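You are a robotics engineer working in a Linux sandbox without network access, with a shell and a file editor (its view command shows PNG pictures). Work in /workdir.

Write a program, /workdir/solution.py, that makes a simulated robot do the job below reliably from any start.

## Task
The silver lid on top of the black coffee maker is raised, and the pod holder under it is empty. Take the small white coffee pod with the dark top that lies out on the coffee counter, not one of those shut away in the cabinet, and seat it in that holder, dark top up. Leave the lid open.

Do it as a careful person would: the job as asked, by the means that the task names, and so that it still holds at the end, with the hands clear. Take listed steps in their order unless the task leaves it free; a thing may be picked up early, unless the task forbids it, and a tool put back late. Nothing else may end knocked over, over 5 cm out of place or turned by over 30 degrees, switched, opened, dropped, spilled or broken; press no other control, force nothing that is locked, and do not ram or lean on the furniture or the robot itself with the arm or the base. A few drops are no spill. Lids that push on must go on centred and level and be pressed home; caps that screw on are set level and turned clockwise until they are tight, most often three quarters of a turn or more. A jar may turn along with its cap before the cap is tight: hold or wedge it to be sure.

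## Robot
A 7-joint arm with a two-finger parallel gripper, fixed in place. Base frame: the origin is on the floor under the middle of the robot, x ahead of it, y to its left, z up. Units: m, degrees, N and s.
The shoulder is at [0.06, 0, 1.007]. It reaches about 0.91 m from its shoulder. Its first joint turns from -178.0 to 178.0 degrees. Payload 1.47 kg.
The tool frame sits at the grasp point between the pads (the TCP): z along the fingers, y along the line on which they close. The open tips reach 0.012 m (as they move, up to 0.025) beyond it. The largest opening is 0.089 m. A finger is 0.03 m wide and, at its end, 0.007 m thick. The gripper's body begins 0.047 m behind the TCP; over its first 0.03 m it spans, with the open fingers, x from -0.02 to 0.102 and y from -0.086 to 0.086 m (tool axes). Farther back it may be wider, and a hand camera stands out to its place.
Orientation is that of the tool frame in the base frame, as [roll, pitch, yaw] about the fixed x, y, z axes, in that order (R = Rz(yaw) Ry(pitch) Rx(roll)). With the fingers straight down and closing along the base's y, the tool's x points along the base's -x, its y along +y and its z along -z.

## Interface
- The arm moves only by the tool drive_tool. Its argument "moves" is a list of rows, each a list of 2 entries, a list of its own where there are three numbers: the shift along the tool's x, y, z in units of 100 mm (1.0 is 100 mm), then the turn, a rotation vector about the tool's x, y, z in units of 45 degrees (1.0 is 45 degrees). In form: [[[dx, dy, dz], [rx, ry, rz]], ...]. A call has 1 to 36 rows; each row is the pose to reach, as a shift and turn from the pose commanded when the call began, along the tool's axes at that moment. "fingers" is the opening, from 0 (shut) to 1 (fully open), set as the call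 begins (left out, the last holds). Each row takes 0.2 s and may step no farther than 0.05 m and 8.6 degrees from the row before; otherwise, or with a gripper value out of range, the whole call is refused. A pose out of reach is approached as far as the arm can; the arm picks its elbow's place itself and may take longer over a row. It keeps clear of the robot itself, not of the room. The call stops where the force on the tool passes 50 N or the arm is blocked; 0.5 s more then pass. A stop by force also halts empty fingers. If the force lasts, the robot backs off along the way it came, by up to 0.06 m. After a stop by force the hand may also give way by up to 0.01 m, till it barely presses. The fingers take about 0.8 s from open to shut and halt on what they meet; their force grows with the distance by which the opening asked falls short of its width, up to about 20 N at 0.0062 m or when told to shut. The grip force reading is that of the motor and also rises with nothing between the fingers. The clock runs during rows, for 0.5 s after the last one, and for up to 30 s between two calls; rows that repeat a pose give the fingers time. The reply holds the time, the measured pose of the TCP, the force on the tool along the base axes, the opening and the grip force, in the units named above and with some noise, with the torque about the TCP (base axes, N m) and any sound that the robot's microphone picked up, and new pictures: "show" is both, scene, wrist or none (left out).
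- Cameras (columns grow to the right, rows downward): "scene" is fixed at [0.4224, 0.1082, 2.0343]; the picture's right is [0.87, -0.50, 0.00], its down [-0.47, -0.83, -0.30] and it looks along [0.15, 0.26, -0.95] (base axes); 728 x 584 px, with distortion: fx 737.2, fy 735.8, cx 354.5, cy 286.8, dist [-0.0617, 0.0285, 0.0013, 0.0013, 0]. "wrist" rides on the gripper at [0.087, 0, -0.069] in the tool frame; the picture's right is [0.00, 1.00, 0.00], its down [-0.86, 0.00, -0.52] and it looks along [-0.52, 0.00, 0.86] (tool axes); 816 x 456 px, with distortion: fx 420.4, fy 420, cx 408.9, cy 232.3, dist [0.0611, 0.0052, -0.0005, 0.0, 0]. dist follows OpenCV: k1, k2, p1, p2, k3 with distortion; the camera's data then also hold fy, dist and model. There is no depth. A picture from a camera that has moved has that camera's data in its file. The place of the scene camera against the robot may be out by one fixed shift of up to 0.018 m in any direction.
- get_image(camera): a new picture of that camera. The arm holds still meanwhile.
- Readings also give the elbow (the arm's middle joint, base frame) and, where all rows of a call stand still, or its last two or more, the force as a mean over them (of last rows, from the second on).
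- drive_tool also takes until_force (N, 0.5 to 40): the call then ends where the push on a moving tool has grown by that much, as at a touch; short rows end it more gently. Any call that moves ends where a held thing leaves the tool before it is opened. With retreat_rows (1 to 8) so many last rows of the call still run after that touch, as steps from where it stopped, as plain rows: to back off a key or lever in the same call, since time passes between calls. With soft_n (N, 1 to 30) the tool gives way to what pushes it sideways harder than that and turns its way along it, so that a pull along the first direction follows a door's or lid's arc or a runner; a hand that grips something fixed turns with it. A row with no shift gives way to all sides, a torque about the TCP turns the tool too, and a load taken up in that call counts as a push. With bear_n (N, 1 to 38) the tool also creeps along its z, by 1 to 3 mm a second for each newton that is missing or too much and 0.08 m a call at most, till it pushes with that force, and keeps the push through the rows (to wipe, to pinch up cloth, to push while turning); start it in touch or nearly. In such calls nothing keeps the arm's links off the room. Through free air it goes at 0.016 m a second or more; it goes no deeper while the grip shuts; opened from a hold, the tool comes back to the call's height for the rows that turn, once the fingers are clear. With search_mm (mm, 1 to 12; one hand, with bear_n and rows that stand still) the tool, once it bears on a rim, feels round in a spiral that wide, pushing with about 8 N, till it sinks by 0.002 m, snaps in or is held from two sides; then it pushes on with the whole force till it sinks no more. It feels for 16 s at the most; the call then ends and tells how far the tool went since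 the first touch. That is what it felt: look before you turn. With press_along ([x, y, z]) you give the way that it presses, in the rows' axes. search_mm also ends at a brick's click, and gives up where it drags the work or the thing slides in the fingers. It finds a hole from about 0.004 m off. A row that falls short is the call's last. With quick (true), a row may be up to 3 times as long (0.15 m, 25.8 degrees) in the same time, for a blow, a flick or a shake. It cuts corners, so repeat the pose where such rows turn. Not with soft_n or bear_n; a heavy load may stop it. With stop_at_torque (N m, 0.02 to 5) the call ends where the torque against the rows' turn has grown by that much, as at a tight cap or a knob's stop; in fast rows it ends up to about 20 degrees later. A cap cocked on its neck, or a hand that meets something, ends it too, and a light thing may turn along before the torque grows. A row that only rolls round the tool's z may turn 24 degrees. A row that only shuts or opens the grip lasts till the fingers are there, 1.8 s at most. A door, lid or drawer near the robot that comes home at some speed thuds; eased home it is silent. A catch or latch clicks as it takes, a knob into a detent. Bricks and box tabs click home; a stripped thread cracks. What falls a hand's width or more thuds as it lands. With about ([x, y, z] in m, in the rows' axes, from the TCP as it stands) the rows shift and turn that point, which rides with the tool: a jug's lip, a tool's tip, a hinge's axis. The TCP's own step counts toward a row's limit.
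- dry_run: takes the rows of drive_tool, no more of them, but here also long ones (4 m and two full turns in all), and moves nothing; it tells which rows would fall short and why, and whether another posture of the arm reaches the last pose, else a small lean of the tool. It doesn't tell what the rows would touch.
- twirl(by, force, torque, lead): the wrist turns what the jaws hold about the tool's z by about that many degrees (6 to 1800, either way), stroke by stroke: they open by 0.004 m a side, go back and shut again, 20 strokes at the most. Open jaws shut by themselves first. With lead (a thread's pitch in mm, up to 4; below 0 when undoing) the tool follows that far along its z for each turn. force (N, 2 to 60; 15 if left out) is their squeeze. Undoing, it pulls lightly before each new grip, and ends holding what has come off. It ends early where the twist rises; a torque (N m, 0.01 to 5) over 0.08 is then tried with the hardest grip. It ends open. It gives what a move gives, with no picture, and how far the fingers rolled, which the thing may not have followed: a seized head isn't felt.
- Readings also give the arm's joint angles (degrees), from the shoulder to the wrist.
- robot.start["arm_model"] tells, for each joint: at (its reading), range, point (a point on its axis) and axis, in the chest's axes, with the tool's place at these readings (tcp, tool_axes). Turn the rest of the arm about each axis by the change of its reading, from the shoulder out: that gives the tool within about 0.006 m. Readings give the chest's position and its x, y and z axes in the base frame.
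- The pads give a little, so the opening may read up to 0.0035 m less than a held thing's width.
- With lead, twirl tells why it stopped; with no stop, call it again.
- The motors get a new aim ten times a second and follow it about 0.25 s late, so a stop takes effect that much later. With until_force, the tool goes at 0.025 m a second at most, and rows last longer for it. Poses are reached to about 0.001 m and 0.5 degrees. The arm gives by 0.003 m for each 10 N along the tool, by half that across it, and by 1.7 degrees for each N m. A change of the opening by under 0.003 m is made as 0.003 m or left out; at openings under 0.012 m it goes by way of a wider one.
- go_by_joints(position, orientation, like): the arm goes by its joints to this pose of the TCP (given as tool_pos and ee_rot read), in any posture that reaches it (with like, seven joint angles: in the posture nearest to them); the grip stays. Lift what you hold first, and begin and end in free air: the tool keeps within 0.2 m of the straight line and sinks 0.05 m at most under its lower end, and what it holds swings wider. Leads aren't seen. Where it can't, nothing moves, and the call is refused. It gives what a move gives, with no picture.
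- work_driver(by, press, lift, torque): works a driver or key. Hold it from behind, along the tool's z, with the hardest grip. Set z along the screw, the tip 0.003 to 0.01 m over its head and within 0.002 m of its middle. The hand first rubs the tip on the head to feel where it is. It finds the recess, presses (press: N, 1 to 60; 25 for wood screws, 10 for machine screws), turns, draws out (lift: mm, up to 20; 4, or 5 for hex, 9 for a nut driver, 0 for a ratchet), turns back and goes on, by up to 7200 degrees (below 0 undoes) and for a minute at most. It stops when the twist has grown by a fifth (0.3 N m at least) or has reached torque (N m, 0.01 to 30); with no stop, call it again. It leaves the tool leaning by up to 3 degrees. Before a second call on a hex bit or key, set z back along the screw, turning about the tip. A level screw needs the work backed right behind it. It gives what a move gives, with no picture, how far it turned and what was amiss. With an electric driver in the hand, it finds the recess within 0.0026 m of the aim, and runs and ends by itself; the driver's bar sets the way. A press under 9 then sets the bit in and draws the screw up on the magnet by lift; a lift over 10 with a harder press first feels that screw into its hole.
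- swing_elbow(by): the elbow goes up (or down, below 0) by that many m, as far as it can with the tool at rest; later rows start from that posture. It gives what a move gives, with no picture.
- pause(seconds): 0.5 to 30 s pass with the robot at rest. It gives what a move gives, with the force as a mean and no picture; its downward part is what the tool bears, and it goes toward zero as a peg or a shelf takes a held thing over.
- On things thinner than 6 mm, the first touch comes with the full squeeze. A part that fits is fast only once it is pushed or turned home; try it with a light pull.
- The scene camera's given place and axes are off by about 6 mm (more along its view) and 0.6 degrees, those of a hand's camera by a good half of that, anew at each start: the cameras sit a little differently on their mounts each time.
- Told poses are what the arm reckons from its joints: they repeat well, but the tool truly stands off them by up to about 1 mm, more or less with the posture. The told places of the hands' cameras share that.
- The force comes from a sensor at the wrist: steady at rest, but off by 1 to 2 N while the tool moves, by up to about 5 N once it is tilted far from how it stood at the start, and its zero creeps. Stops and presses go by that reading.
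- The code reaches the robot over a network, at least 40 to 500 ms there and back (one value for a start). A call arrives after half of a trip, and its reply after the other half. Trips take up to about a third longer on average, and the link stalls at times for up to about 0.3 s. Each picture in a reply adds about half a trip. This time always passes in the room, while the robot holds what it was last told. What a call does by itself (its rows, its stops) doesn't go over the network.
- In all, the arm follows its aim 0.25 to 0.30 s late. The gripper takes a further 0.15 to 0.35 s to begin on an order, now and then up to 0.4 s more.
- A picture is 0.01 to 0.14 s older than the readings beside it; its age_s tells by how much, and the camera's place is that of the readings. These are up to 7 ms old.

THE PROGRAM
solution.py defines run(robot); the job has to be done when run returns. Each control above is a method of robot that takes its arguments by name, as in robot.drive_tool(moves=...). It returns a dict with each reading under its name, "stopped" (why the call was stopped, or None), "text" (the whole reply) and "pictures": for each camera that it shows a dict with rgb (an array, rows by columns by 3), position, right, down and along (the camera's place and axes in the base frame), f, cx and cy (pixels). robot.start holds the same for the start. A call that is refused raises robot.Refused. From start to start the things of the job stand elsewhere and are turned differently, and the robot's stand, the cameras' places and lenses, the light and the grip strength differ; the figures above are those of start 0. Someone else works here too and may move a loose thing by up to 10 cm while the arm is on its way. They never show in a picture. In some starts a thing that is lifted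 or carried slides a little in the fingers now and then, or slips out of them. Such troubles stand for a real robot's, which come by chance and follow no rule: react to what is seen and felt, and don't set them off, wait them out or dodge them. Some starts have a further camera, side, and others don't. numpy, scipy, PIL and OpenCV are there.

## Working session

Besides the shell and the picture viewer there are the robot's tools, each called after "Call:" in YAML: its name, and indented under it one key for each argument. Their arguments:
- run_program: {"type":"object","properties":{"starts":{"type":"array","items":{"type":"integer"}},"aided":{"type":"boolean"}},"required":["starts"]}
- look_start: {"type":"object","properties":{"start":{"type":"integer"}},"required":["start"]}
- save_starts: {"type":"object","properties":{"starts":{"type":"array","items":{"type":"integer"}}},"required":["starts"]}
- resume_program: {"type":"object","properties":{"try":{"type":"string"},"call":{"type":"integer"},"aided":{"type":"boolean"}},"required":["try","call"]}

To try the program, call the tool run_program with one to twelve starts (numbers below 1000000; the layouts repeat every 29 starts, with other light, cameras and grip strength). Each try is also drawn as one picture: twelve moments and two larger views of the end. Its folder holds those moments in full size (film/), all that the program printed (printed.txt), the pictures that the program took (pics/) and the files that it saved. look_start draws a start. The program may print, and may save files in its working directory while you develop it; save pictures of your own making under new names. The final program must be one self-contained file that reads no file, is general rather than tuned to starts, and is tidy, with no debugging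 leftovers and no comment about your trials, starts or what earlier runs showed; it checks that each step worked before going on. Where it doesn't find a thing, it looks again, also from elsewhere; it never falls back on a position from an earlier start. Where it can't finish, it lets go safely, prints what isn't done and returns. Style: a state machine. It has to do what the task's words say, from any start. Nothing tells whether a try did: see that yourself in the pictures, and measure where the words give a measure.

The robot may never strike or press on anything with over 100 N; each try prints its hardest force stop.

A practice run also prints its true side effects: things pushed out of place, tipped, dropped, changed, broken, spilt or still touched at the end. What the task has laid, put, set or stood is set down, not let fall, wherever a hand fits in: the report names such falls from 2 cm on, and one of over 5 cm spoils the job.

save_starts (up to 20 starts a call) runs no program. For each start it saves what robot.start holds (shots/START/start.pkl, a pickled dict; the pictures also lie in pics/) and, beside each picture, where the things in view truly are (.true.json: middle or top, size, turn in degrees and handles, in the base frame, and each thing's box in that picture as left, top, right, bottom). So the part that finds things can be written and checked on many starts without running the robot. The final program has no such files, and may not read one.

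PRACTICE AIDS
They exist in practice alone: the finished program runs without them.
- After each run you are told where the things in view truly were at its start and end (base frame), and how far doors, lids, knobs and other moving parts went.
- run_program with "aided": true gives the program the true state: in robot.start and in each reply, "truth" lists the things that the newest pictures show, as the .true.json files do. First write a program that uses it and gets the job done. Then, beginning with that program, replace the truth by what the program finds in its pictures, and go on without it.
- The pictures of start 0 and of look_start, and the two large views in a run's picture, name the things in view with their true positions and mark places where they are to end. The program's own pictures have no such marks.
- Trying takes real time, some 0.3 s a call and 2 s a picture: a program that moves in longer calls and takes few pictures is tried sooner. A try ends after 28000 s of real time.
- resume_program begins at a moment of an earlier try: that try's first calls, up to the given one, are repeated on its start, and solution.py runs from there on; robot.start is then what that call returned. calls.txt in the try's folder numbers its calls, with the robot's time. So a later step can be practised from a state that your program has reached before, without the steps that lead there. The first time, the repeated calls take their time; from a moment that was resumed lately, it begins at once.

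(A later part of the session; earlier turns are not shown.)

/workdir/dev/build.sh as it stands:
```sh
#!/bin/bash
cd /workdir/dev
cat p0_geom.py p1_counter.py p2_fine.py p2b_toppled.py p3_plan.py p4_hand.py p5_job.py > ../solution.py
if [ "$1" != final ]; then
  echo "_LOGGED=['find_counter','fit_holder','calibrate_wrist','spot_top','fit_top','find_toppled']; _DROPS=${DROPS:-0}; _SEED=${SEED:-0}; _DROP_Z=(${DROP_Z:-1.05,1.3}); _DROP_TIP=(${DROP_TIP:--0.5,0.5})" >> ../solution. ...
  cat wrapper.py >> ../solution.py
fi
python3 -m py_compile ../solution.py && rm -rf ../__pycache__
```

```bash
cd /workdir/dev && cat p5_job.py wrapper.py
```

```text
class State(enum.Enum):
    FIND_COUNTER = enum.auto()
    TURN_HAND = enum.auto()
    FIND_HOLDER = enum.auto()
    FIND_POD = enum.auto()
    APPROACH = enum.auto()
    GRIP = enum.auto()
    SET_DOWN = enum.auto()
    CARRY = enum.auto()
    INSERT = enum.auto()
    VERIFY = enum.auto()
    PUT_BACK = enum.auto()
    BACK_OFF = enum.auto()
    GIVE_UP = enum.auto()
    DONE = enum.auto()


# Places of the hand in the machine's frame.
HOME = (-0.04, -0.33, 1.30)
BEFORE_HOLDER = (-0.01, -0.18, 1.30)
NEAR_HOLDER = (0.0, -0.07, 1.29)
HOLDER_VIEWS = ((0.0, -0.19, 1.33), (0.03, -0.15, 1.34), (-0.03, -0.22, 1.36))
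COUNTER_VIEWS = (((0.11, -0.40, 1.14), 45, 33), ((-0.06, -0.33, 1.20), 0, 45),  # with heading and tilt
                 ((0.10, -0.28, 1.18), 75, 45), ((0.05, -0.33, 1.22), -20, 50))
POD_AREA = (COUNTER_LEFT, 0.16, -0.42, -0.07)
LOOK_TILT = np.radians(22)
MIN_TILT = np.radians(16)
HOVER = 0.026
SEATED_Z = 1.233
TOUCH = 3.0
MAX_VISITS = 12


class Job:
    """The state machine; the method named after a state carries it out and returns the next state."""

    def __init__(self, robot):
        self.robot, self.hand = robot, Hand(robot)
        self.shoulder = np.add(robot.start["chest position"], robot.start["arm_model"]["point"][0])
        self.finger_shots = [(robot.start["pictures"]["wrist"], robot.start)]
        self.shift = np.zeros(3)
        self.visits = collections.Counter()
        self.failed = []
        self.frame = self.holder_picture = self.holder_tilt = None
        self.clutter = self.grasp = self.target = self.stance = self.held = None
        self.trouble = "nothing was begun"

    def run(self):
        state = State.FIND_COUNTER
        while state is not State.DONE:
            self.visits[state] += 1
            if self.visits[state] > MAX_VISITS and state is not State.BACK_OFF:
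                state = State.GIVE_UP
            try:
                state = getattr(self, state.name.lower())()
            except self.robot.Refused as refusal:
                self.trouble = f"a call was refused ({refusal})"
                state = State.DONE if state is State.GIVE_UP else State.GIVE_UP

    def fail(self, trouble, state):
        self.trouble = trouble
        return state

    def turn_of(self, state, options):
        """Another of the options at each visit of a state."""
        return options[(self.visits[state] - 1) % len(options)]

    def pose(self, place, heading=0.0, tilt=LOOK_TILT):
        return self.frame.to_base(place), hand_rotation(self.frame.inward + heading, tilt)

    def look(self, calibrate=False):
        """A new wrist view; with the fingers fully open over the counter it also calibrates the camera."""
        picture = self.hand.picture()
        if calibrate:
            self.finger_shots = self.finger_shots[-3:] + [(picture, self.hand.reading)]
            shift, quality = calibrate_wrist(self.finger_shots)
            if quality > 0.25:
                self.shift = shift
        return View(picture, self.shift)

    def fit_holder(self, picture, span):
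        """Centre the frame on the holder, if the picture shows it."""
        frame, _, quality = fit_holder([View(picture, self.shift)], self.frame, span)
        if quality > 0.7:
            self.frame = Frame(*frame.origin[:2], self.frame.yaw + wrap(frame.yaw - self.frame.yaw) / 3)
        return quality > 0.7

    def box_round(self, point, radius):
        x, y, _ = self.frame.from_base(point)
        return x - radius, x + radius, y - radius, y + radius

    def top_near(self, view, point, radius):
        """Centre and axis of the pod's top about a point, or None."""
        spot, score = spot_top(view, self.frame, self.box_round(point, radius), point[2])
        top = fit_top(view, spot) if score > 0.1 else None
        return top if top and np.linalg.norm(top[0] - point) < radius + 0.012 else None

    def standing(self, view, top):
        """The pod that stands on the counter or the stove with this top, or None."""
        if not top or top[1][2] < np.cos(np.radians(15)):
            return None
        ground = ground_z(self.frame.from_base(top[0])[0])
        return Pod(at_height(view, top[0], ground + POD_HEIGHT) - POD_HEIGHT / 2 * UP)

    def toppled(self, view, box):
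        pod, likeness = find_toppled(view, self.frame, box)
        return pod if likeness > 0.8 else None

    def holding(self):
        return bool(self.grasp) and self.hand.gap > self.grasp.gap + 0.002 and self.hand.reading["grasp_force"] > 3

    def pod_in_hand(self):
        """Centre and axis of the held pod's top in tool axes, or None."""
        hand = self.hand
        top = self.top_near(self.look(), hand.pos + hand.rot @ self.held[0], 0.01)
        return top and (hand.rot.T @ (top[0] - hand.pos), hand.rot.T @ top[1])

    def first_clear(self, *ways):
        """The first of the ways that has room and is in reach, else the last."""
        clear = (way for way in ways[:-1]
                 if self.clutter.clearance(self.hand.line(way)) > 0.012 and self.hand.reaches(*way))
        return next(clear, ways[-1])

    def find_counter(self):
        pictures = self.robot.start["pictures"]
        if self.visits[State.FIND_COUNTER] > 1:
            self.hand.move((self.hand.pos, self.hand.rot))
            pictures = {camera: self.hand.picture(camera) for camera in pictures}
        self.frame = find_counter([View(picture) for camera, picture in pictures.items() if camera != "wrist"])
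        return State.TURN_HAND if self.frame else self.fail("the coffee counter was not found", State.FIND_COUNTER)

    def turn_hand(self):
        """Roll the hand round so that its camera is on top when it points at the machine."""
        hand, home = self.hand, self.frame.to_base(HOME)
        outward, heading = bearing(self.shoulder, home), np.arctan2(hand.rot[1, 0], hand.rot[0, 0])
        roll = (outward - heading) % (2 * np.pi) - 2 * np.pi * (hand.reading["joint angles"][6] < 0)
        near = self.shoulder + 0.33 * level(outward) + 0.27 * UP
        path = [(hand.pos + share * (near - hand.pos), hand_rotation(heading + share * roll, np.pi / 2))
                for share in np.linspace(0, 1, 7)[1:]]
        if not hand.move(*path, (home, hand_rotation(outward, np.radians(50))), fingers=1.0):
            return self.fail("the hand could not be turned to the machine", State.GIVE_UP)
        frame, quality = fit_counter(self.look(calibrate=True), self.frame)
        if quality > 0.45:
            self.frame = frame
        return State.FIND_HOLDER

    def find_holder(self):
        hand = self.hand
        hand.move(self.pose(self.turn_of(State.FIND_HOLDER, HOLDER_VIEWS)))
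        if not self.fit_holder(hand.picture(), 0.036):
            return self.fail("the pod holder was not found", State.FIND_HOLDER)
        hand.move(self.pose(NEAR_HOLDER))
        self.holder_picture = hand.picture()
        if not self.fit_holder(self.holder_picture, 0.006):
            return self.fail("the pod holder was not found from near by", State.FIND_HOLDER)
        self.holder_tilt = self.steepest_tilt()
        hand.move(self.pose(BEFORE_HOLDER))
        return State.FIND_POD if self.holder_tilt else self.fail("the pod holder is out of reach", State.GIVE_UP)

    def steepest_tilt(self):
        """The steepest tilt of the hand at which the arm reaches the holder with some length to spare."""
        for tilt in np.radians([34, 31, 28, 25, 22, 19, 16, 13]):
            rot = hand_rotation(self.frame.inward, tilt)
            seat = self.frame.to_base([0, 0.012, DECK_Z + GRIP_DEPTH]) - rot @ grip_point(tilt)
            if self.hand.reaches((seat + HOVER * UP, rot), (seat, rot)):
                return tilt
        return None

    def find_pod(self):
        self.trouble = "the pod was not found on the counter"
        for place, heading, tilt in COUNTER_VIEWS:
            self.hand.move(self.pose(place, *np.radians([heading, tilt])), fingers=1.0)
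            view = self.look(calibrate=True)
            spot, score = spot_top(view, self.frame, POD_AREA, RIM_Z)
            pod = self.standing(view, score > 0.5 and fit_top(view, spot)) or self.toppled(view, POD_AREA)
            if pod:
                self.clutter = Clutter(view, self.frame, pod)
                if self.choose_grasp(pod):
                    return State.APPROACH
                self.trouble = "the hand has no way to the pod"
        return State.GIVE_UP

    def choose_grasp(self, pod):
        """Choose a grasp that suits the holder, else one with a place where to set the pod down better."""
        def direct():
            tilts = np.arange(max(self.holder_tilt, MIN_TILT), MIN_TILT - 0.001, -np.radians(3))
            rated = rated_grasps(pod, tilts, self.clutter, self.shoulder) if pod.upright else []
            yield from ((grasp, None) for grasp in ranked((m + 0.015 * g.tilt, g) for m, g in rated)[:30])
            yield from rank_regrasps(pod, self.clutter, self.shoulder)[:60]

        for grasp, target in direct():
            way = grasp.way() + ([grasp.pose(LOW), target.pose(LOW), target.pose()] if target else [])
            if not any(map(grasp.like, self.failed)) and self.hand.reaches(*way):
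                self.grasp, self.stance, self.target = grasp, grasp, target
                return True
        return False

    def approach(self):
        """Come down on the pod in stages, looking at each whether it is still there."""
        hand = self.hand
        for height, leeway, options in ((HIGH, 0.012, {}),
                                        (LOW, 0.006, {"step": 0.02, "fingers": APPROACH_GAP / FULL_GAP}),
                                        (0.0, 0.005, {"step": 0.005, "until_force": TOUCH})):
            if not hand.move(self.grasp.pose(height), **options):
                self.failed.append(self.grasp)
                return self.fail("the hand did not get to the pod", State.BACK_OFF)
            if height == HIGH:
                hand.raise_elbow(self.shoulder[2] + 0.27)
            before = self.grasp.pod
            if before.upright or height == HIGH:
                view = self.look(calibrate=height == HIGH)
                if before.upright:
                    pod = self.standing(view, self.top_near(view, before.top, leeway))
                else:
                    pod = self.toppled(view, self.box_round(before.centre, leeway))
                if not pod or np.linalg.norm(pod.top - before.top) > leeway:
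                    return self.fail("the pod was moved", State.BACK_OFF)
                self.grasp = self.stance = self.grasp.on(pod)
        return State.GRIP

    def grip(self):
        hand, grasp = self.hand, self.grasp
        hand.move(grasp.pose(), until_force=TOUCH)
        hand.set_gap(grasp.gap)
        if not self.holding():
            return self.fail("the fingers missed the pod", State.BACK_OFF)
        hand.move(grasp.pose(LOW), step=0.015)
        if not self.holding():
            return self.fail("the pod slipped out of the fingers", State.BACK_OFF)
        return State.SET_DOWN if self.target else State.CARRY

    def set_down(self):
        """Turn the pod and set it down in the open, to take it anew."""
        hand, grasp, target = self.hand, self.grasp, self.target
        way = self.first_clear([target.pose(LOW)], [grasp.pose(HIGH), target.pose(HIGH), target.pose(LOW)])
        if not hand.move(*way, step=0.02):
            self.failed += [grasp] * self.holding()
            return self.fail("the pod could not be turned", State.PUT_BACK if self.holding() else State.BACK_OFF)
        self.stance = target
        return State.PUT_BACK

    def carry(self):
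        """Bring the pod up before the machine, where the counter is all round under it."""
        hand, grasp = self.hand, self.grasp
        self.held = grip_point(grasp.tilt), grasp.rot.T @ UP
        before = self.pose(BEFORE_HOLDER, tilt=grasp.tilt)
        under = np.array([*before[0][:2], hand.pos[2]]), grasp.rot
        arrived = hand.move(*self.first_clear([under, before], [before], [grasp.pose(HIGH), before]))
        if not self.holding():
            return self.fail("the pod slipped out of the fingers", State.BACK_OFF)
        held = arrived and self.pod_in_hand()
        if not held:
            return self.fail("the pod could not be carried to the holder", State.PUT_BACK)
        self.held = held
        self.fit_holder(self.holder_picture, 0.006)
        return State.INSERT

    def insert(self):
        """Lower the pod into the holder till the fingertips are on the deck, and only then let go."""
        hand = self.hand
        centre, axis = self.held
        tilt = min(np.arctan2(-axis[2], axis[0]), self.holder_tilt)
        rot = hand_rotation(self.frame.inward, tilt)
        seat = self.frame.origin - rot @ centre
        seat[2] = DECK_Z + tip_drop(rot) + 0.001
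        hover = seat + HOVER * UP
        arrived = hand.move((hover + 0.008 * UP - 0.04 * level(self.frame.inward), rot), (hover, rot), step=0.02)
        held = self.pod_in_hand()
        if held:
            seat[:2] = (self.frame.origin - rot @ held[0])[:2]
            arrived = hand.move((seat + HOVER * UP, rot))
        if arrived and held:
            hand.move((seat, rot), step=0.003, until_force=TOUCH)
            held = self.pod_in_hand()
            if held and np.linalg.norm(hand.pos - seat) < 0.003:
                hand.set_gap(RELEASE_GAP)
                hand.move((hover, rot), step=0.01)
                return State.VERIFY
        hand.move((hover + 0.015 * UP, rot), self.pose(BEFORE_HOLDER, tilt=tilt), step=0.015)
        return self.fail("the pod did not go into the holder", State.PUT_BACK if self.holding() else State.BACK_OFF)

    def verify(self):
        hand = self.hand
        hand.move(self.pose(NEAR_HOLDER))
        top = self.top_near(self.look(), self.frame.to_base([0, 0, SEATED_Z]), 0.006)
        hand.move(self.pose(BEFORE_HOLDER), self.pose(HOME))
        if top and top[1][2] > np.cos(np.radians(6)):
            print("The pod is seated in the holder, dark top up.")
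            return State.DONE
        return self.fail("the pod is not seen to sit level in the holder", State.GIVE_UP)

    def put_back(self):
        """Lower the pod onto the counter."""
        hand, stance = self.hand, self.stance
        hand.move(*self.first_clear([stance.pose(LOW)], [stance.pose(HIGH), stance.pose(LOW)]), step=0.025)
        hand.move(stance.pose(), step=0.004, until_force=TOUCH)
        return State.BACK_OFF

    def back_off(self):
        """Open the fingers and take the hand up out of the way."""
        hand = self.hand
        hand.set_gap(APPROACH_GAP)
        stance = Stance(hand.pos, self.stance.heading, self.stance.tilt)
        rise = self.stance.pose(HIGH)[0][2] - hand.pos[2]
        if rise > 0:
            hand.move((stance.pose(rise)[0], hand.rot), step=0.02)
        return State.FIND_POD

    def give_up(self):
        print(f"Not done: the pod is not seated in the holder, because {self.trouble}.")
        if self.holding():
            self.put_back()
            self.back_off()
        return State.DONE


def run(robot):
    Job(robot).run()


# ---- practice-only logging ----
import pickle, time
def L(*a): print(*a, file=open('log.txt', 'a'))
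def _r(v, n=4):
    if isinstance(v, Frame): return ('F', np.round(v.origin[:2], 4).tolist(), round(np.degrees(v.yaw), 1))
    if isinstance(v, Pod): return ('Pod', _r(v.centre), round(np.degrees(v.lean)), round(np.degrees(v.heading)))
    if isinstance(v, (tuple, list)): return tuple(_r(x) for x in v)
    if isinstance(v, np.ndarray): return np.round(v, n).tolist()
    if isinstance(v, float): return round(float(v), n)
    return v
def _wrap(name):
    f = globals()[name]
    def g(*a, **k):
        t = time.process_time(); r = f(*a, **k); L('     ', name, _r(r), '%.1fs' % (time.process_time() - t)); return r
    globals()[name] = g
for _n in _LOGGED: _wrap(_n)
class _Proxy:
    def __init__(s, robot): s.r = robot; s.start = robot.start; s.Refused = robot.Refused; s.n = 0; s.calls = 0; s.last = robot.start; s.state = ''
    def __getattr__(s, name):
        def call(**k):
            r = getattr(s.r, name)(**k); s.calls += 1
            if name == 'get_image':
                q = dict(r); q['reading'] = {a: b for a, b in s.last.items() if a != 'pictures'}
                pickle.dump(q, open('snap_%02d_%s_%s.pkl' % (s.n, k['camera'], s.state), 'wb'))
                L('  ', s.calls, 'snap', s.n, k['camera'], [(t['centre'], t['tilt']) for t in r.get('truth', []) if t['name'] == 'coffee pod']); s.n += 1
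            elif name == 'dry_run': L('  ', s.calls, 'dry', r['text'][:110].replace('\n', ' '))
            else:
                s.last = r
                L('  ', s.calls, 't', r['time_s'], r['tool_pos'], r['ee_rot'], 'F', r['contact_force'], 'gap', r['finger_gap'], r['grasp_force'],
                  'q', [round(x) for x in r['joint angles']], 'elb', np.round(r['elbow'], 2).tolist(), r['stopped'] or '',
                  *[f'{a}={b}' for a, b in r.items() if 'sound' in a or 'heard' in a])
            return r
        return call
def run(robot):
    global MAX_VISITS
    if _DROPS: MAX_VISITS = 30
    proxy = _Proxy(robot); job = Job(proxy); seq = []
    def logged(name):
        f = getattr(job, name)
        def g():
            proxy.state = name; L(name.upper()); before = job.trouble; job.trouble = '.'
            if name == 'give_up': job.trouble = before
            r = f(); seq.append(name + ('' if job.trouble == '.' else '[%s]' % job.trouble))
            if name == 'find_pod' and r is State.APPROACH: job.trouble = '.'; seq[-1] = name
            if job.trouble != '.': L('   trouble:', job.trouble)
            else: job.trouble = before
            if name == 'find_pod' and r is State.APPROACH:
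                deg = lambda a: round(np.degrees(wrap(a))); g_, t_, F = job.grasp, job.target, job.frame
                L('   grasp', _r(F.from_base(g_.pod.centre)[:2] * 1000, 0), 'lean', round(np.degrees(g_.pod.lean)), deg(g_.pod.heading - F.inward) if g_.pod.on_side else '', 'by', deg(g_.heading - F.inward), deg(g_.tilt), 'sq' if g_.square else 'ASKEW',
                  *(('->', _r(F.from_base(t_.pos)[:2] * 1000, 0), deg(t_.heading - F.inward), deg(t_.tilt)) if t_ else ()))
            if name in ('carry', 'insert'): L('   held', _r(job.held), _r(job.frame))
            return r
        setattr(job, name, g)
    if _DROPS:
        rng = np.random.default_rng(int(abs(robot.start['tool_pos'][1]) * 1e5) + _SEED); left = [_DROPS]; carry = job.carry
        def dropping():
            if not left[0]: return carry()
            left[0] -= 1; hand, grasp = job.hand, job.grasp
            before = job.pose(BEFORE_HOLDER, tilt=grasp.tilt); under = np.array([*before[0][:2], hand.pos[2]]), grasp.rot
            poses = hand.line(job.first_clear([under, before], [before], [grasp.pose(HIGH), before]))
            z = rng.uniform(*_DROP_Z); hand.move(*[p for p in poses if p[0][2] < z])
            if job.holding():
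                hand.move((hand.pos, hand.rot @ Rotation.from_rotvec([0, rng.uniform(*_DROP_TIP), 0]).as_matrix()))
                L('   DROP at', _r(job.frame.from_base(hand.pos) * 1000, 0)); hand.set_gap(0.052)
            return State.BACK_OFF
        job.carry = dropping
    for st in State:
        if st is not State.DONE: logged(st.name.lower())
    job.run()
    L('SEQ', seq)
    print([s[:60] for s in seq if '[' in s], seq.count('set_down'))
```

View /workdir/start0/pics/000_scene.png

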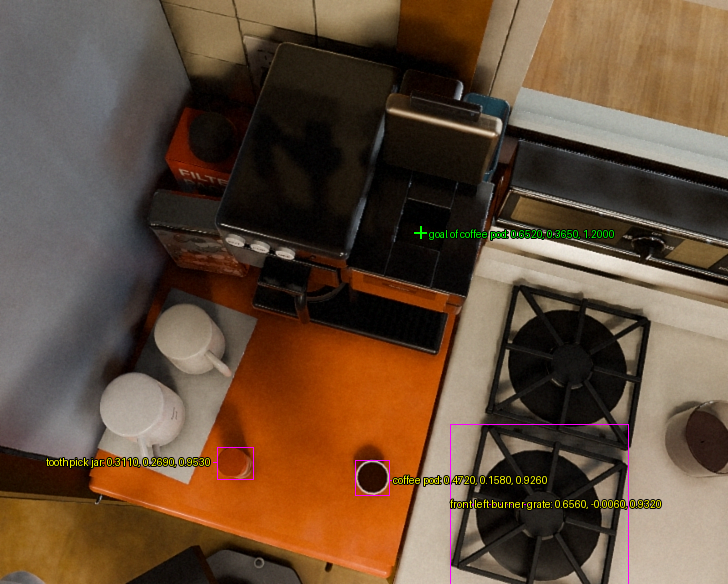

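```bash
cd /workdir && ls; ls runs | tail -30; ls dev dev/pics; cat dev/common.py dev/summ.py; ls runs/011_start*
```

```text
dev
pics
runs
shots
solution.py
start0
006_start6
007_start0
007_start1
008_start1
008_start2
008_start3
008_start4
008_start5
008_start6
008_start7
008_start8
009_start10
009_start11
009_start12
009_start13
009_start14
009_start15
009_start16
009_start17
009_start18
009_start19
009_start7
009_start9
010_start10
010_start12
010_start13
010_start16
011_start0
011_start10
011_start4
dev:
build.sh
common.py
exp1.py
exp2.py
exp3.py
fingers.py
kin.py
lib0.py
p0_geom.py
p1_counter.py
p2_fine.py
p2b_toppled.py
p3_plan.py
p4_hand.py
p5_job.py
summ.py
t_bay.py
t_clutter.py
t_clutter2.py
t_col.py
t_counter.py
t_fine.py
t_log.py
t_top.py
wrapper.py
import pickle,json,glob,numpy as np,cv2
def load(s):
    d=pickle.load(open(f'/workdir/shots/{s}/start.pkl','rb'))
    T={}
    for f in glob.glob(f'/workdir/shots/{s}/pics/*.true.json'):
        for t in json.load(open(f))['things']: T[t['name']]=t
    return d,T
def holder(s):
    for k in (s,s%29,s%29+29,s%29+58):
        try:
            d,T=load(k)
        except Exception: continue
        if 'pod holder' in T: return np.array(T['pod holder']['top']),np.radians(T['pod holder']['yaw'])
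    return None,None
def Rz(a): return np.array([[np.cos(a),-np.sin(a),0],[np.sin(a),np.cos(a),0],[0,0,1]])
def project(c,P):
    P=np.asarray(P,float); d=P-np.asarray(c['position'])
    z=d@np.asarray(c['along']); x=d@np.asarray(c['right'])/z; y=d@np.asarray(c['down'])/z
    k1,k2,p1,p2,k3=c['dist'] if 'dist' in c and c['dist'] is not None else (0,0,0,0,0)
    r=x*x+y*y; g=1+r*(k1+r*(k2+r*k3))
    xd=x*g+2*p1*x*y+p2*(r+2*x*x); yd=y*g+p1*(r+2*y*y)+2*p2*x*y
    return np.stack([c['f']*xd+c['cx'],c.get('fy',c['f'])*yd+c['cy']],-1),z
def ortho(c,h,yaw,z,ur,vr,res):
    u,v=np.meshgrid(np.arange(*ur,res),np.arange(vr[1],vr[0],-res))
    P=np.stack([u,v,0*u],-1)@Rz(yaw).T+np.array([h[0],h[1],z])
    px,_=project(c,P)
    return cv2.remap(c['rgb'],px[...,0].astype('f4'),px[...,1].astype('f4'),cv2.INTER_CUBIC)
def grid(im,ur,vr,res,step=.05):
    im=im.copy()
    for u in np.arange(np.ceil(ur[0]/step)*step,ur[1],step):
        x=int(round((u-ur[0])/res)); cv2.line(im,(x,0),(x,8),(0,255,0),1); cv2.putText(im,'%d'%round(u*1000),(x-12,20),0,.35,(0,255,0),1)
        for v in np.arange(np.ceil(vr[0]/step)*step,vr[1],step):
            y=int(round((vr[1]-v)/res)); cv2.circle(im,(x,y),1,(0,255,0),-1)
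    for v in np.arange(np.ceil(vr[0]/step)*step,vr[1],step):
        y=int(round((vr[1]-v)/res)); cv2.putText(im,'%d'%round(v*1000),(2,y+4),0,.35,(0,255,0),1)
    return im
def gam(im,g=.5): return (255*(im/255.)**g).astype('u1')
def snaps(run,pat='*'):
    out=[]
    for f in sorted(glob.glob(f'/workdir/runs/{run}/snap_{pat}.pkl')):
        r=pickle.load(open(f,'rb')); c=list(r['pictures'].values())[0]; c['reading']=r.get('reading'); c['truth']=r.get('truth'); c['file']=f; out.append(c)
    return out
def sheet(ims,n,name):
    h=max(i.shape[0] for i in ims); w=max(i.shape[1] for i in ims)
    ims=[cv2.copyMakeBorder(i if i.ndim==3 else np.dstack([i]*3),0,h-i.shape[0],0,w-i.shape[1],0) for i in ims]
    while len(ims)%n: ims.append(ims[0]*0)
    cv2.imwrite('/workdir/pics/'+name+'.png',np.vstack([np.hstack(ims[i:i+n]) for i in range(0,len(ims),n)])[...,::-1])
import sys,glob,re,os
for d in sorted(glob.glob(f'/workdir/runs/{sys.argv[1]}_start*'),key=lambda p:int(p.split('start')[-1])):
    if not os.path.exists(d+'/log.txt'): continue
    print('==',d.split('/')[-1])
    for l in open(d+'/log.txt'):
        l=l.strip()
        if l.startswith(('grasp','trouble','DROP')): print('  ',l.replace('.0,',',').replace('.0]',']')[:120])
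        elif 'stopped' in l: print('     !',l.split(' [')[0],l[l.find('stopped'):][:60])
runs/011_start0:
calls.txt
film
film.png
log.txt
pics
printed.txt
snap_00_wrist_turn_hand.pkl
snap_01_wrist_find_holder.pkl
snap_02_wrist_find_holder.pkl
snap_03_wrist_find_pod.pkl
snap_04_wrist_approach.pkl
snap_05_wrist_approach.pkl
snap_06_wrist_approach.pkl
snap_07_wrist_find_pod.pkl
snap_08_wrist_find_pod.pkl
snap_09_wrist_find_pod.pkl
snap_10_wrist_find_pod.pkl
solution.py

runs/011_start10:
calls.txt
film
film.png
log.txt
pics
printed.txt
snap_00_wrist_turn_hand.pkl
snap_01_wrist_find_holder.pkl
snap_02_wrist_find_holder.pkl
snap_03_wrist_find_pod.pkl
snap_04_wrist_approach.pkl
snap_05_wrist_approach.pkl
snap_06_wrist_approach.pkl
snap_07_wrist_find_pod.pkl
snap_08_wrist_find_pod.pkl
snap_09_wrist_find_pod.pkl
snap_10_wrist_find_pod.pkl
solution.py

runs/011_start4:
calls.txt
film
film.png
log.txt
pics
printed.txt
snap_00_wrist_turn_hand.pkl
snap_01_wrist_find_holder.pkl
snap_02_wrist_find_holder.pkl
snap_03_wrist_find_pod.pkl
snap_04_wrist_approach.pkl
snap_05_wrist_approach.pkl
snap_06_wrist_approach.pkl
snap_07_wrist_find_pod.pkl
snap_08_wrist_find_pod.pkl
snap_09_wrist_find_pod.pkl
snap_10_wrist_find_pod.pkl
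solution.pyls: cannot access 'dev/pics': No such file or directory
```

```bash
cd /workdir/dev && ./build.sh && tail -5 ../solution.py && grep -n "_DROPS=" ../solution.py
```

```text
    for st in State:
        if st is not State.DONE: logged(st.name.lower())
    job.run()
    L('SEQ', seq)
    print([s[:60] for s in seq if '[' in s], seq.count('set_down'))
1000:_LOGGED=['find_counter','fit_holder','calibrate_wrist','spot_top','fit_top','find_toppled']; _DROPS=0; _SEED=0; _DROP_Z=(1.05,1.3); _DROP_TIP=(-0.5,0.5)
```

Call:
run_program:
  starts: [0,10,12,13]

```text
start 0: the program ran to its end; ended at 51 s after 34 calls; force stops 0; side effects: none; picture: runs/012_start0/film.png
truly, at the start (base frame, m): coffee pod middle [0.472, 0.158, 0.926], turned -158.0 degrees; pod holder top [0.652, 0.365, 1.2], turned -45.0 degrees; toothpick jar middle [0.311, 0.269, 0.953], turned -45.0 degrees; oven light switch middle [0.436, -0.021, 0.828], slid to -0.0 (shut 0.0, open 0.014); front left burner knob middle [0.486, -0.073, 0.838], turned to 0.0 degrees (shut 0.0, open 200.0); front left burner grate middle [0.656, -0.006, 0.932], turned -45.0 degrees
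truly, at the end (base frame, m): coffee pod middle [0.651, 0.365, 1.216], turned -173.0 degrees; pod holder top [0.652, 0.365, 1.2], turned -45.0 degrees; coffee stop key middle [0.496, 0.411, 1.239], slid to -0.0 (shut 0.0, open 0.003); cup key middle [0.475, 0.432, 1.239], slid to -0.0 (shut 0.0, open 0.003); pot key middle [0.454, 0.454, 1.239], slid to -0.0 (shut 0.0, open 0.003); filter drawer middle [0.531, 0.457, 1.177], slid to 0.0 (shut 0.0, open 0.125); toothpick jar middle [0.311, 0.269, 0.953], turned -45.0 degrees; pod lid middle [0.691, 0.412, 1.323], turned to 85.0 degrees (shut 0.0, open 85.0); tall mug middle [0.226, 0.38, 0.974], turned -107.0 degrees; mug middle [0.341, 0.447, 0.961], turned -70.0 degrees
truly, parts that move: oven light switch slides from 0 (shut) to 14 (open) mm: -0 at the start, -0 to -0 on the way, -0 at the end; front left burner knob turns from 0 (shut) to 200 (open) degrees: 0 at the start, 0 to 0 on the way, 0 at the end; coffee stop key slides from 0 (shut) to 3 (open) mm: -0 at the start, -0 to -0 on the way, -0 at the end; cup key slides from 0 (shut) to 3 (open) mm: -0 at the start, -0 to -0 on the way, -0 at the end; pot key slides from 0 (shut) to 3 (open) mm: -0 at the start, -0 to -0 on the way, -0 at the end; filter drawer slides from 0 (shut) to 125 (open) mm: 0 at the start, 0 to 0 on the way, 0 at the end; pod lid turns from 0 (shut) to 85 (open) degrees: 85 at the start, 85 to 85 on the way, 85 at the end; oven timer dial turns from 0 (shut) to 270 (open) degrees: 0 at the start, 0 to 0 on the way, 0 at the end
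The pod is seated in the holder, dark top up.
[] 0

start 10: the program ran to its end; ended at 71 s after 49 calls; force stops 0; side effects: none; picture: runs/012_start10/film.png
truly, at the start (base frame, m): coffee pod middle [0.574, 0.264, 0.926], turned 179.0 degrees; pod holder top [0.723, 0.436, 1.2], turned -45.0 degrees; toothpick jar middle [0.382, 0.339, 0.953], turned -45.0 degrees; oven light switch middle [0.507, 0.05, 0.828], slid to -0.0 (shut 0.0, open 0.014)
truly, at the end (base frame, m): coffee pod middle [0.72, 0.434, 1.216], turned -165.0 degrees; pod holder top [0.723, 0.436, 1.2], turned -45.0 degrees; coffee stop key middle [0.567, 0.482, 1.239], slid to -0.0 (shut 0.0, open 0.003); cup key middle [0.546, 0.503, 1.239], slid to -0.0 (shut 0.0, open 0.003); pot key middle [0.524, 0.524, 1.239], slid to -0.0 (shut 0.0, open 0.003); filter drawer middle [0.601, 0.528, 1.177], slid to 0.0 (shut 0.0, open 0.125); toothpick jar middle [0.382, 0.339, 0.953], turned -45.0 degrees; pod lid middle [0.761, 0.483, 1.323], turned to 85.0 degrees (shut 0.0, open 85.0); house rules magnet middle [0.254, 0.524, 1.455], turned 45.0 degrees; tall mug middle [0.296, 0.451, 0.974], turned -107.0 degrees
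truly, parts that move: oven light switch slides from 0 (shut) to 14 (open) mm: -0 at the start, -0 to -0 on the way, -0 at the end; coffee stop key slides from 0 (shut) to 3 (open) mm: -0 at the start, -0 to -0 on the way, -0 at the end; cup key slides from 0 (shut) to 3 (open) mm: -0 at the start, -0 to -0 on the way, -0 at the end; pot key slides from 0 (shut) to 3 (open) mm: -0 at the start, -0 to -0 on the way, -0 at the end; filter drawer slides from 0 (shut) to 125 (open) mm: 0 at the start, 0 to 0 on the way, 0 at the end; pod lid turns from 0 (shut) to 85 (open) degrees: 85 at the start, 85 to 85 on the way, 85 at the end; oven timer dial turns from 0 (shut) to 270 (open) degrees: 0 at the start, 0 to 0 on the way, 0 at the end; front left burner knob turns from 0 (shut) to 200 (open) degrees: 0 at the start, 0 to 0 on the way, 0 at the end
The pod is seated in the holder, dark top up.
['grip[the pod slipped out of the fingers]'] 0

start 12: the program ran to its end; ended at 58 s after 35 calls; force stops 0; side effects: none; picture: runs/012_start12/film.png
truly, at the start (base frame, m): coffee pod middle [0.556, 0.186, 0.926], turned 40.0 degrees; pod holder top [0.723, 0.436, 1.2], turned -45.0 degrees; oven light switch middle [0.507, 0.05, 0.828], slid to -0.0 (shut 0.0, open 0.014)
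truly, at the end (base frame, m): coffee pod middle [0.721, 0.434, 1.216], turned 72.0 degrees; pod holder top [0.723, 0.436, 1.2], turned -45.0 degrees; coffee stop key middle [0.567, 0.482, 1.239], slid to -0.0 (shut 0.0, open 0.003); cup key middle [0.546, 0.503, 1.239], slid to -0.0 (shut 0.0, open 0.003); pot key middle [0.524, 0.524, 1.239], slid to -0.0 (shut 0.0, open 0.003); filter drawer middle [0.601, 0.528, 1.177], slid to 0.0 (shut 0.0, open 0.125); toothpick jar middle [0.382, 0.339, 0.953], turned -45.0 degrees; pod lid middle [0.761, 0.483, 1.323], turned to 85.0 degrees (shut 0.0, open 85.0); house rules magnet middle [0.254, 0.524, 1.455], turned 45.0 degrees; tall mug middle [0.296, 0.451, 0.974], turned -107.0 degrees
truly, parts that move: oven light switch slides from 0 (shut) to 14 (open) mm: -0 at the start, -0 to -0 on the way, -0 at the end; coffee stop key slides from 0 (shut) to 3 (open) mm: -0 at the start, -0 to -0 on the way, -0 at the end; cup key slides from 0 (shut) to 3 (open) mm: -0 at the start, -0 to -0 on the way, -0 at the end; pot key slides from 0 (shut) to 3 (open) mm: -0 at the start, -0 to -0 on the way, -0 at the end; filter drawer slides from 0 (shut) to 125 (open) mm: 0 at the start, 0 to 0 on the way, 0 at the end; pod lid turns from 0 (shut) to 85 (open) degrees: 85 at the start, 85 to 85 on the way, 85 at the end; oven timer dial turns from 0 (shut) to 270 (open) degrees: 0 at the start, 0 to 0 on the way, 0 at the end; front left burner knob turns from 0 (shut) to 200 (open) degrees: 0 at the start, 0 to 0 on the way, 0 at the end
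The pod is seated in the holder, dark top up.
[] 0

start 13: the program ran to its end; ended at 52 s after 34 calls; force stops 0; side effects: none; picture: runs/012_start13/film.png
truly, at the start (base frame, m): coffee pod middle [0.417, 0.245, 0.926], turned -34.0 degrees; pod holder top [0.652, 0.365, 1.2], turned -45.0 degrees; toothpick jar middle [0.311, 0.269, 0.953], turned -45.0 degrees; oven light switch middle [0.436, -0.021, 0.828], slid to -0.0 (shut 0.0, open 0.014); front left burner knob middle [0.486, -0.073, 0.838], turned to 0.0 degrees (shut 0.0, open 200.0); coffee stop key middle [0.496, 0.411, 1.239], slid to -0.0 (shut 0.0, open 0.003); front left burner grate middle [0.656, -0.006, 0.932], turned -45.0 degrees
truly, at the end (base frame, m): coffee pod middle [0.654, 0.364, 1.216], turned -59.0 degrees; pod holder top [0.652, 0.365, 1.2], turned -45.0 degrees; coffee stop key middle [0.496, 0.411, 1.239], slid to -0.0 (shut 0.0, open 0.003); cup key middle [0.475, 0.432, 1.239], slid to -0.0 (shut 0.0, open 0.003); pot key middle [0.454, 0.454, 1.239], slid to -0.0 (shut 0.0, open 0.003); filter drawer middle [0.531, 0.457, 1.177], slid to 0.0 (shut 0.0, open 0.125); toothpick jar middle [0.311, 0.269, 0.953], turned -45.0 degrees; pod lid middle [0.691, 0.412, 1.323], turned to 85.0 degrees (shut 0.0, open 85.0); house rules magnet middle [0.183, 0.453, 1.455], turned 45.0 degrees; tall mug middle [0.226, 0.38, 0.974], turned -107.0 degrees
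truly, parts that move: oven light switch slides from 0 (shut) to 14 (open) mm: -0 at the start, -0 to -0 on the way, -0 at the end; front left burner knob turns from 0 (shut) to 200 (open) degrees: 0 at the start, 0 to 0 on the way, 0 at the end; coffee stop key slides from 0 (shut) to 3 (open) mm: -0 at the start, -0 to -0 on the way, -0 at the end; cup key slides from 0 (shut) to 3 (open) mm: -0 at the start, -0 to -0 on the way, -0 at the end; pot key slides from 0 (shut) to 3 (open) mm: -0 at the start, -0 to -0 on the way, -0 at the end; filter drawer slides from 0 (shut) to 125 (open) mm: 0 at the start, 0 to 0 on the way, 0 at the end; pod lid turns from 0 (shut) to 85 (open) degrees: 85 at the start, 85 to 85 on the way, 85 at the end; oven timer dial turns from 0 (shut) to 270 (open) degrees: 0 at the start, 0 to 0 on the way, 0 at the end
The pod is seated in the holder, dark top up.
[] 0
```

```bash
cd /workdir && for s in 10 12; do echo == $s; grep -v "^      " runs/012_start$s/log.txt | cut -c1-210 | sed -n '/^APPROACH/,$p'; done
```

```text
== 10
APPROACH
   14 t 22.6 [0.5218, 0.2415, 1.1124] [180.0, -58.9, 27.3] F [0.0, 0.2, -0.6] gap 0.0888 0.1 q [-13, -27, 44, 137, 73, 10, -57] elb [-0.03, 0.06, 1.28] 
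   15 snap 4 wrist []
   16 t 25.1 [0.5564, 0.2567, 0.9991] [179.9, -59.0, 27.5] F [0.1, -0.4, -0.1] gap 0.0699 0.0 q [-55, -13, 86, 126, 139, 5, -127] elb [0.07, 0.08, 1.29] 
   17 snap 5 wrist []
   18 t 27.9 [0.568, 0.2617, 0.9532] [-180.0, -59.0, 27.5] F [0.2, 0.3, -0.1] gap 0.0699 0.1 q [-73, -22, 102, 127, 143, 14, -124] elb [0.07, 0.13, 1.27] 
   19 snap 6 wrist []
GRIP
   20 t 29.0 [0.5678, 0.2612, 0.9532] [-180.0, -59.0, 27.5] F [0.2, 0.1, -0.2] gap 0.0699 0.0 q [-73, -22, 102, 127, 143, 14, -124] elb [0.07, 0.13, 1.27] 
   21 t 31.0 [0.5683, 0.2609, 0.9533] [179.9, -59.0, 27.8] F [0.2, 0.0, -0.4] gap 0.0471 16.0 q [-73, -22, 102, 127, 142, 15, -124] elb [0.07, 0.13, 1.27] 
   22 t 32.4 [0.5548, 0.2554, 0.9984] [179.9, -58.9, 27.8] F [0.1, 0.0, -0.2] gap 0.0471 0.8 q [-53, -12, 85, 126, 140, 5, -128] elb [0.07, 0.08, 1.3] 
   trouble: the pod slipped out of the fingers
BACK_OFF
   23 t 34.2 [0.5549, 0.2553, 0.9984] [179.9, -58.9, 27.8] F [0.2, 0.0, -0.2] gap 0.0699 0.0 q [-53, -12, 85, 126, 140, 5, -128] elb [0.07, 0.08, 1.3] 
   24 t 36.2 [0.5234, 0.2382, 1.1127] [179.8, -58.9, 27.9] F [0.1, -0.1, -0.2] gap 0.0699 0.1 q [-3, -24, 35, 138, 65, 6, -53] elb [-0.02, 0.04, 1.29] 
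FIND_POD
   25 t 39.0 [0.5219, 0.0745, 1.1402] [179.9, -56.9, 90.6] F [-0.1, 0.0, 0.4] gap 0.0888 0.1 q [-2, 1, -15, 102, 54, 97, -111] elb [0.12, -0.02, 1.3] 
   26 snap 7 wrist []
   27 dry every row is in reach
   grasp [29.0, -234.0] lean 0  by -20 31 sq
APPROACH
   28 t 42.6 [0.5293, 0.2245, 1.1133] [-179.7, -59.2, 25.4] F [0.1, 0.3, -0.6] gap 0.0888 0.0 q [-1, -23, 32, 139, 63, 4, -50] elb [-0.01, 0.03, 1.29] 
   29 snap 8 wrist []
   30 t 45.2 [0.5654, 0.2383, 0.9976] [-179.8, -59.1, 25.5] F [0.1, 0.1, -0.6] gap 0.0699 0.0 q [-58, -7, 87, 124, 151, 2, -143] elb [0.09, 0.06, 1.3] 
   31 snap 9 wrist []
   32 t 48.0 [0.5784, 0.2427, 0.9538] [-179.9, -59.0, 25.6] F [0.2, 0.1, -0.1] gap 0.0699 0.0 q [-78, -18, 106, 126, 146, 13, -130] elb [0.09, 0.11, 1.28] 
   33 snap 10 wrist []
GRIP
   34 t 49.0 [0.578, 0.243, 0.9536] [-179.8, -59.0, 25.5] F [0.1, 0.1, -0.2] gap 0.0699 0.1 q [-79, -18, 106, 126, 147, 12, -131] elb [0.09, 0.11, 1.28] 
   35 t 51.6 [0.578, 0.2429, 0.9536] [-179.8, -59.0, 25.5] F [0.4, 0.0, -0.3] gap 0.0471 16.3 q [-79, -18, 106, 126, 147, 12, -131] elb [0.09, 0.11, 1.28] 
   36 t 53.0 [0.5652, 0.2366, 0.9985] [-179.8, -59.0, 25.6] F [0.2, 0.3, -0.5] gap 0.0471 16.1 q [-57, -8, 86, 124, 146, 3, -137] elb [0.08, 0.06, 1.3] 
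CARRY
   37 dry every row is in reach
   38 t 57.0 [0.5892, 0.3156, 1.3] [179.6, -59.1, 45.8] F [0.4, -0.3, -0.5] gap 0.0471 16.3 q [-54, -17, 68, 94, 55, 45, -48] elb [0.06, 0.08, 1.29] 
   39 snap 11 wrist []
   held ([-0.005, 0.0007, 0.0109], [0.8601, 0.0216, -0.5096]) ('F', [0.7238, 0.4367], np.float64(-44.3))
INSERT
   40 t 60.0 [0.7184, 0.4324, 1.2876] [179.7, -59.1, 45.8] F [0.1, 0.0, -0.5] gap 0.0471 16.1 q [-130, -46, 121, 36, 70, 57, -32] elb [0.24, 0.15, 1.19] 
   41 snap 12 wrist []
   42 t 61.0 [0.7196, 0.4319, 1.2872] [179.8, -59.0, 45.8] F [0.2, 0.0, -0.4] gap 0.0471 16.3 q [-131, -47, 121, 35, 70, 58, -32] elb [0.25, 0.15, 1.19] 
   43 t 63.4 [0.7188, 0.4318, 1.2615] [179.8, -59.1, 45.7] F [0.0, -0.1, -0.6] gap 0.0471 16.2 q [-123, -44, 120, 48, 71, 52, -38] elb [0.22, 0.16, 1.2] 
   44 snap 13 wrist []
   45 t 65.4 [0.719, 0.4319, 1.2615] [179.9, -59.4, 45.7] F [0.1, 0.1, -0.4] gap 0.0573 0.0 q [-123, -44, 120, 49, 71, 52, -38] elb [0.22, 0.16, 1.2] 
   46 t 66.7 [0.7182, 0.4327, 1.2874] [179.8, -59.3, 45.7] F [0.3, -0.1, -0.7] gap 0.0573 0.0 q [-130, -46, 120, 37, 71, 57, -32] elb [0.24, 0.15, 1.19] 
   held ([-0.005, 0.0007, 0.0109], [0.8601, 0.0216, -0.5096]) ('F', [0.7238, 0.4367], np.float64(-44.3))
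VERIFY
   47 t 67.8 [0.675, 0.3859, 1.2908] [-179.7, -68.2, 45.6] F [0.1, -1.0, 0.1] gap 0.0573 0.1 q [-104, -25, 118, 76, 72, 37, -55] elb [0.14, 0.13, 1.26] 
   48 snap 14 wrist []
   49 t 70.7 [0.4638, 0.2284, 1.2991] [-179.7, -68.1, 45.6] F [0.0, 0.2, -0.3] gap 0.0573 0.1 q [-118, 43, 153, 131, -8, 22, -11] elb [0.0, -0.16, 1.25] 
SEQ ['find_counter', 'turn_hand', 'find_holder', 'find_pod', 'approach', 'grip[the pod slipped out of the fingers]', 'back_off', 'find_pod', 'approach', 'grip', 'carry', 'insert', 'verify']
== 12
APPROACH
   14 t 25.8 [0.5033, 0.1663, 1.1127] [179.7, -59.3, 20.9] F [-1.1, 0.0, 0.5] gap 0.0887 0.0 q [-16, -39, 38, 145, 75, 16, -57] elb [-0.08, 0.07, 1.26] 
   15 snap 4 wrist []
   16 t 29.1 [0.5377, 0.1782, 0.9985] [179.8, -59.0, 20.9] F [-1.1, -0.2, 0.4] gap 0.0699 0.0 q [-37, -22, 62, 138, 132, 10, -114] elb [0.02, 0.09, 1.29] 
   17 snap 5 wrist []
   18 t 32.3 [0.5498, 0.1839, 0.9527] [179.7, -58.9, 20.9] F [-1.1, 0.0, 0.2] gap 0.0699 0.0 q [-57, -23, 81, 137, 144, 16, -124] elb [0.04, 0.12, 1.28] 
   19 snap 6 wrist []
GRIP
   20 t 33.8 [0.5507, 0.1845, 0.9538] [179.8, -58.9, 20.9] F [-1.2, -0.1, 0.2] gap 0.0699 0.1 q [-57, -23, 81, 136, 144, 16, -124] elb [0.05, 0.12, 1.28] 
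   21 t 36.0 [0.5507, 0.1845, 0.954] [-179.3, -58.8, 20.1] F [-1.1, 0.0, 1.0] gap 0.0477 21.0 q [-57, -22, 81, 136, 144, 16, -124] elb [0.05, 0.12, 1.28] 
   22 t 37.8 [0.5371, 0.1781, 0.9979] [-179.3, -58.8, 20.1] F [-1.1, 0.1, 0.1] gap 0.0477 21.8 q [-36, -22, 61, 138, 131, 10, -114] elb [0.02, 0.09, 1.29] 
CARRY
   23 dry every row is in reach
   24 t 42.1 [0.5897, 0.3139, 1.3001] [179.6, -59.0, 46.1] F [-1.2, -0.1, 0.2] gap 0.0471 16.8 q [-48, -14, 64, 94, 50, 43, -46] elb [0.06, 0.07, 1.3] 
   25 snap 7 wrist []
   held ([-0.0068, -0.0002, 0.01], [0.8644, 0.0073, -0.5028]) ('F', [0.7234, 0.4361], np.float64(-44.4))
INSERT
   26 t 45.5 [0.7203, 0.4324, 1.2878] [-179.9, -59.9, 45.3] F [-1.6, 0.0, 0.3] gap 0.0471 17.1 q [11, 43, 47, 41, -25, 45, -6] elb [0.27, 0.08, 1.2] 
   27 snap 8 wrist []
   28 t 47.1 [0.7211, 0.4324, 1.2874] [-179.8, -59.8, 45.2] F [-1.6, 0.1, 0.1] gap 0.0471 16.9 q [12, 43, 46, 40, -25, 45, -6] elb [0.27, 0.08, 1.2] 
   29 t 49.7 [0.72, 0.4326, 1.2615] [-179.8, -59.8, 45.2] F [-1.4, 0.3, 0.0] gap 0.0471 16.5 q [6, 40, 48, 52, -24, 38, -5] elb [0.27, 0.06, 1.21] 
   30 snap 9 wrist []
   31 t 52.2 [0.7196, 0.4332, 1.2616] [-179.8, -59.8, 45.2] F [-1.4, 0.0, 0.1] gap 0.0572 0.2 q [6, 40, 48, 52, -24, 38, -5] elb [0.27, 0.06, 1.21] 
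   32 t 53.6 [0.7194, 0.4323, 1.2875] [-179.9, -59.8, 45.2] F [-1.5, 0.6, 0.0] gap 0.0572 0.0 q [11, 42, 46, 42, -25, 44, -6] elb [0.27, 0.08, 1.2] 
   held ([-0.0068, -0.0002, 0.01], [0.8644, 0.0073, -0.5028]) ('F', [0.7234, 0.4361], np.float64(-44.4))
VERIFY
   33 t 55.0 [0.6748, 0.3857, 1.2895] [179.4, -67.8, 46.0] F [-1.5, -0.2, 0.5] gap 0.0572 0.1 q [-18, 24, 62, 82, -13, 19, -10] elb [0.21, -0.0, 1.26] 
   34 snap 10 wrist []
   35 t 58.1 [0.4636, 0.2279, 1.2995] [179.6, -68.1, 46.1] F [-1.4, 0.2, -0.3] gap 0.0572 0.0 q [-110, 46, 148, 130, -23, 23, 0] elb [0.03, -0.18, 1.24] 
SEQ ['find_counter', 'turn_hand', 'find_holder', 'find_pod', 'approach', 'grip', 'carry', 'insert', 'verify']
```

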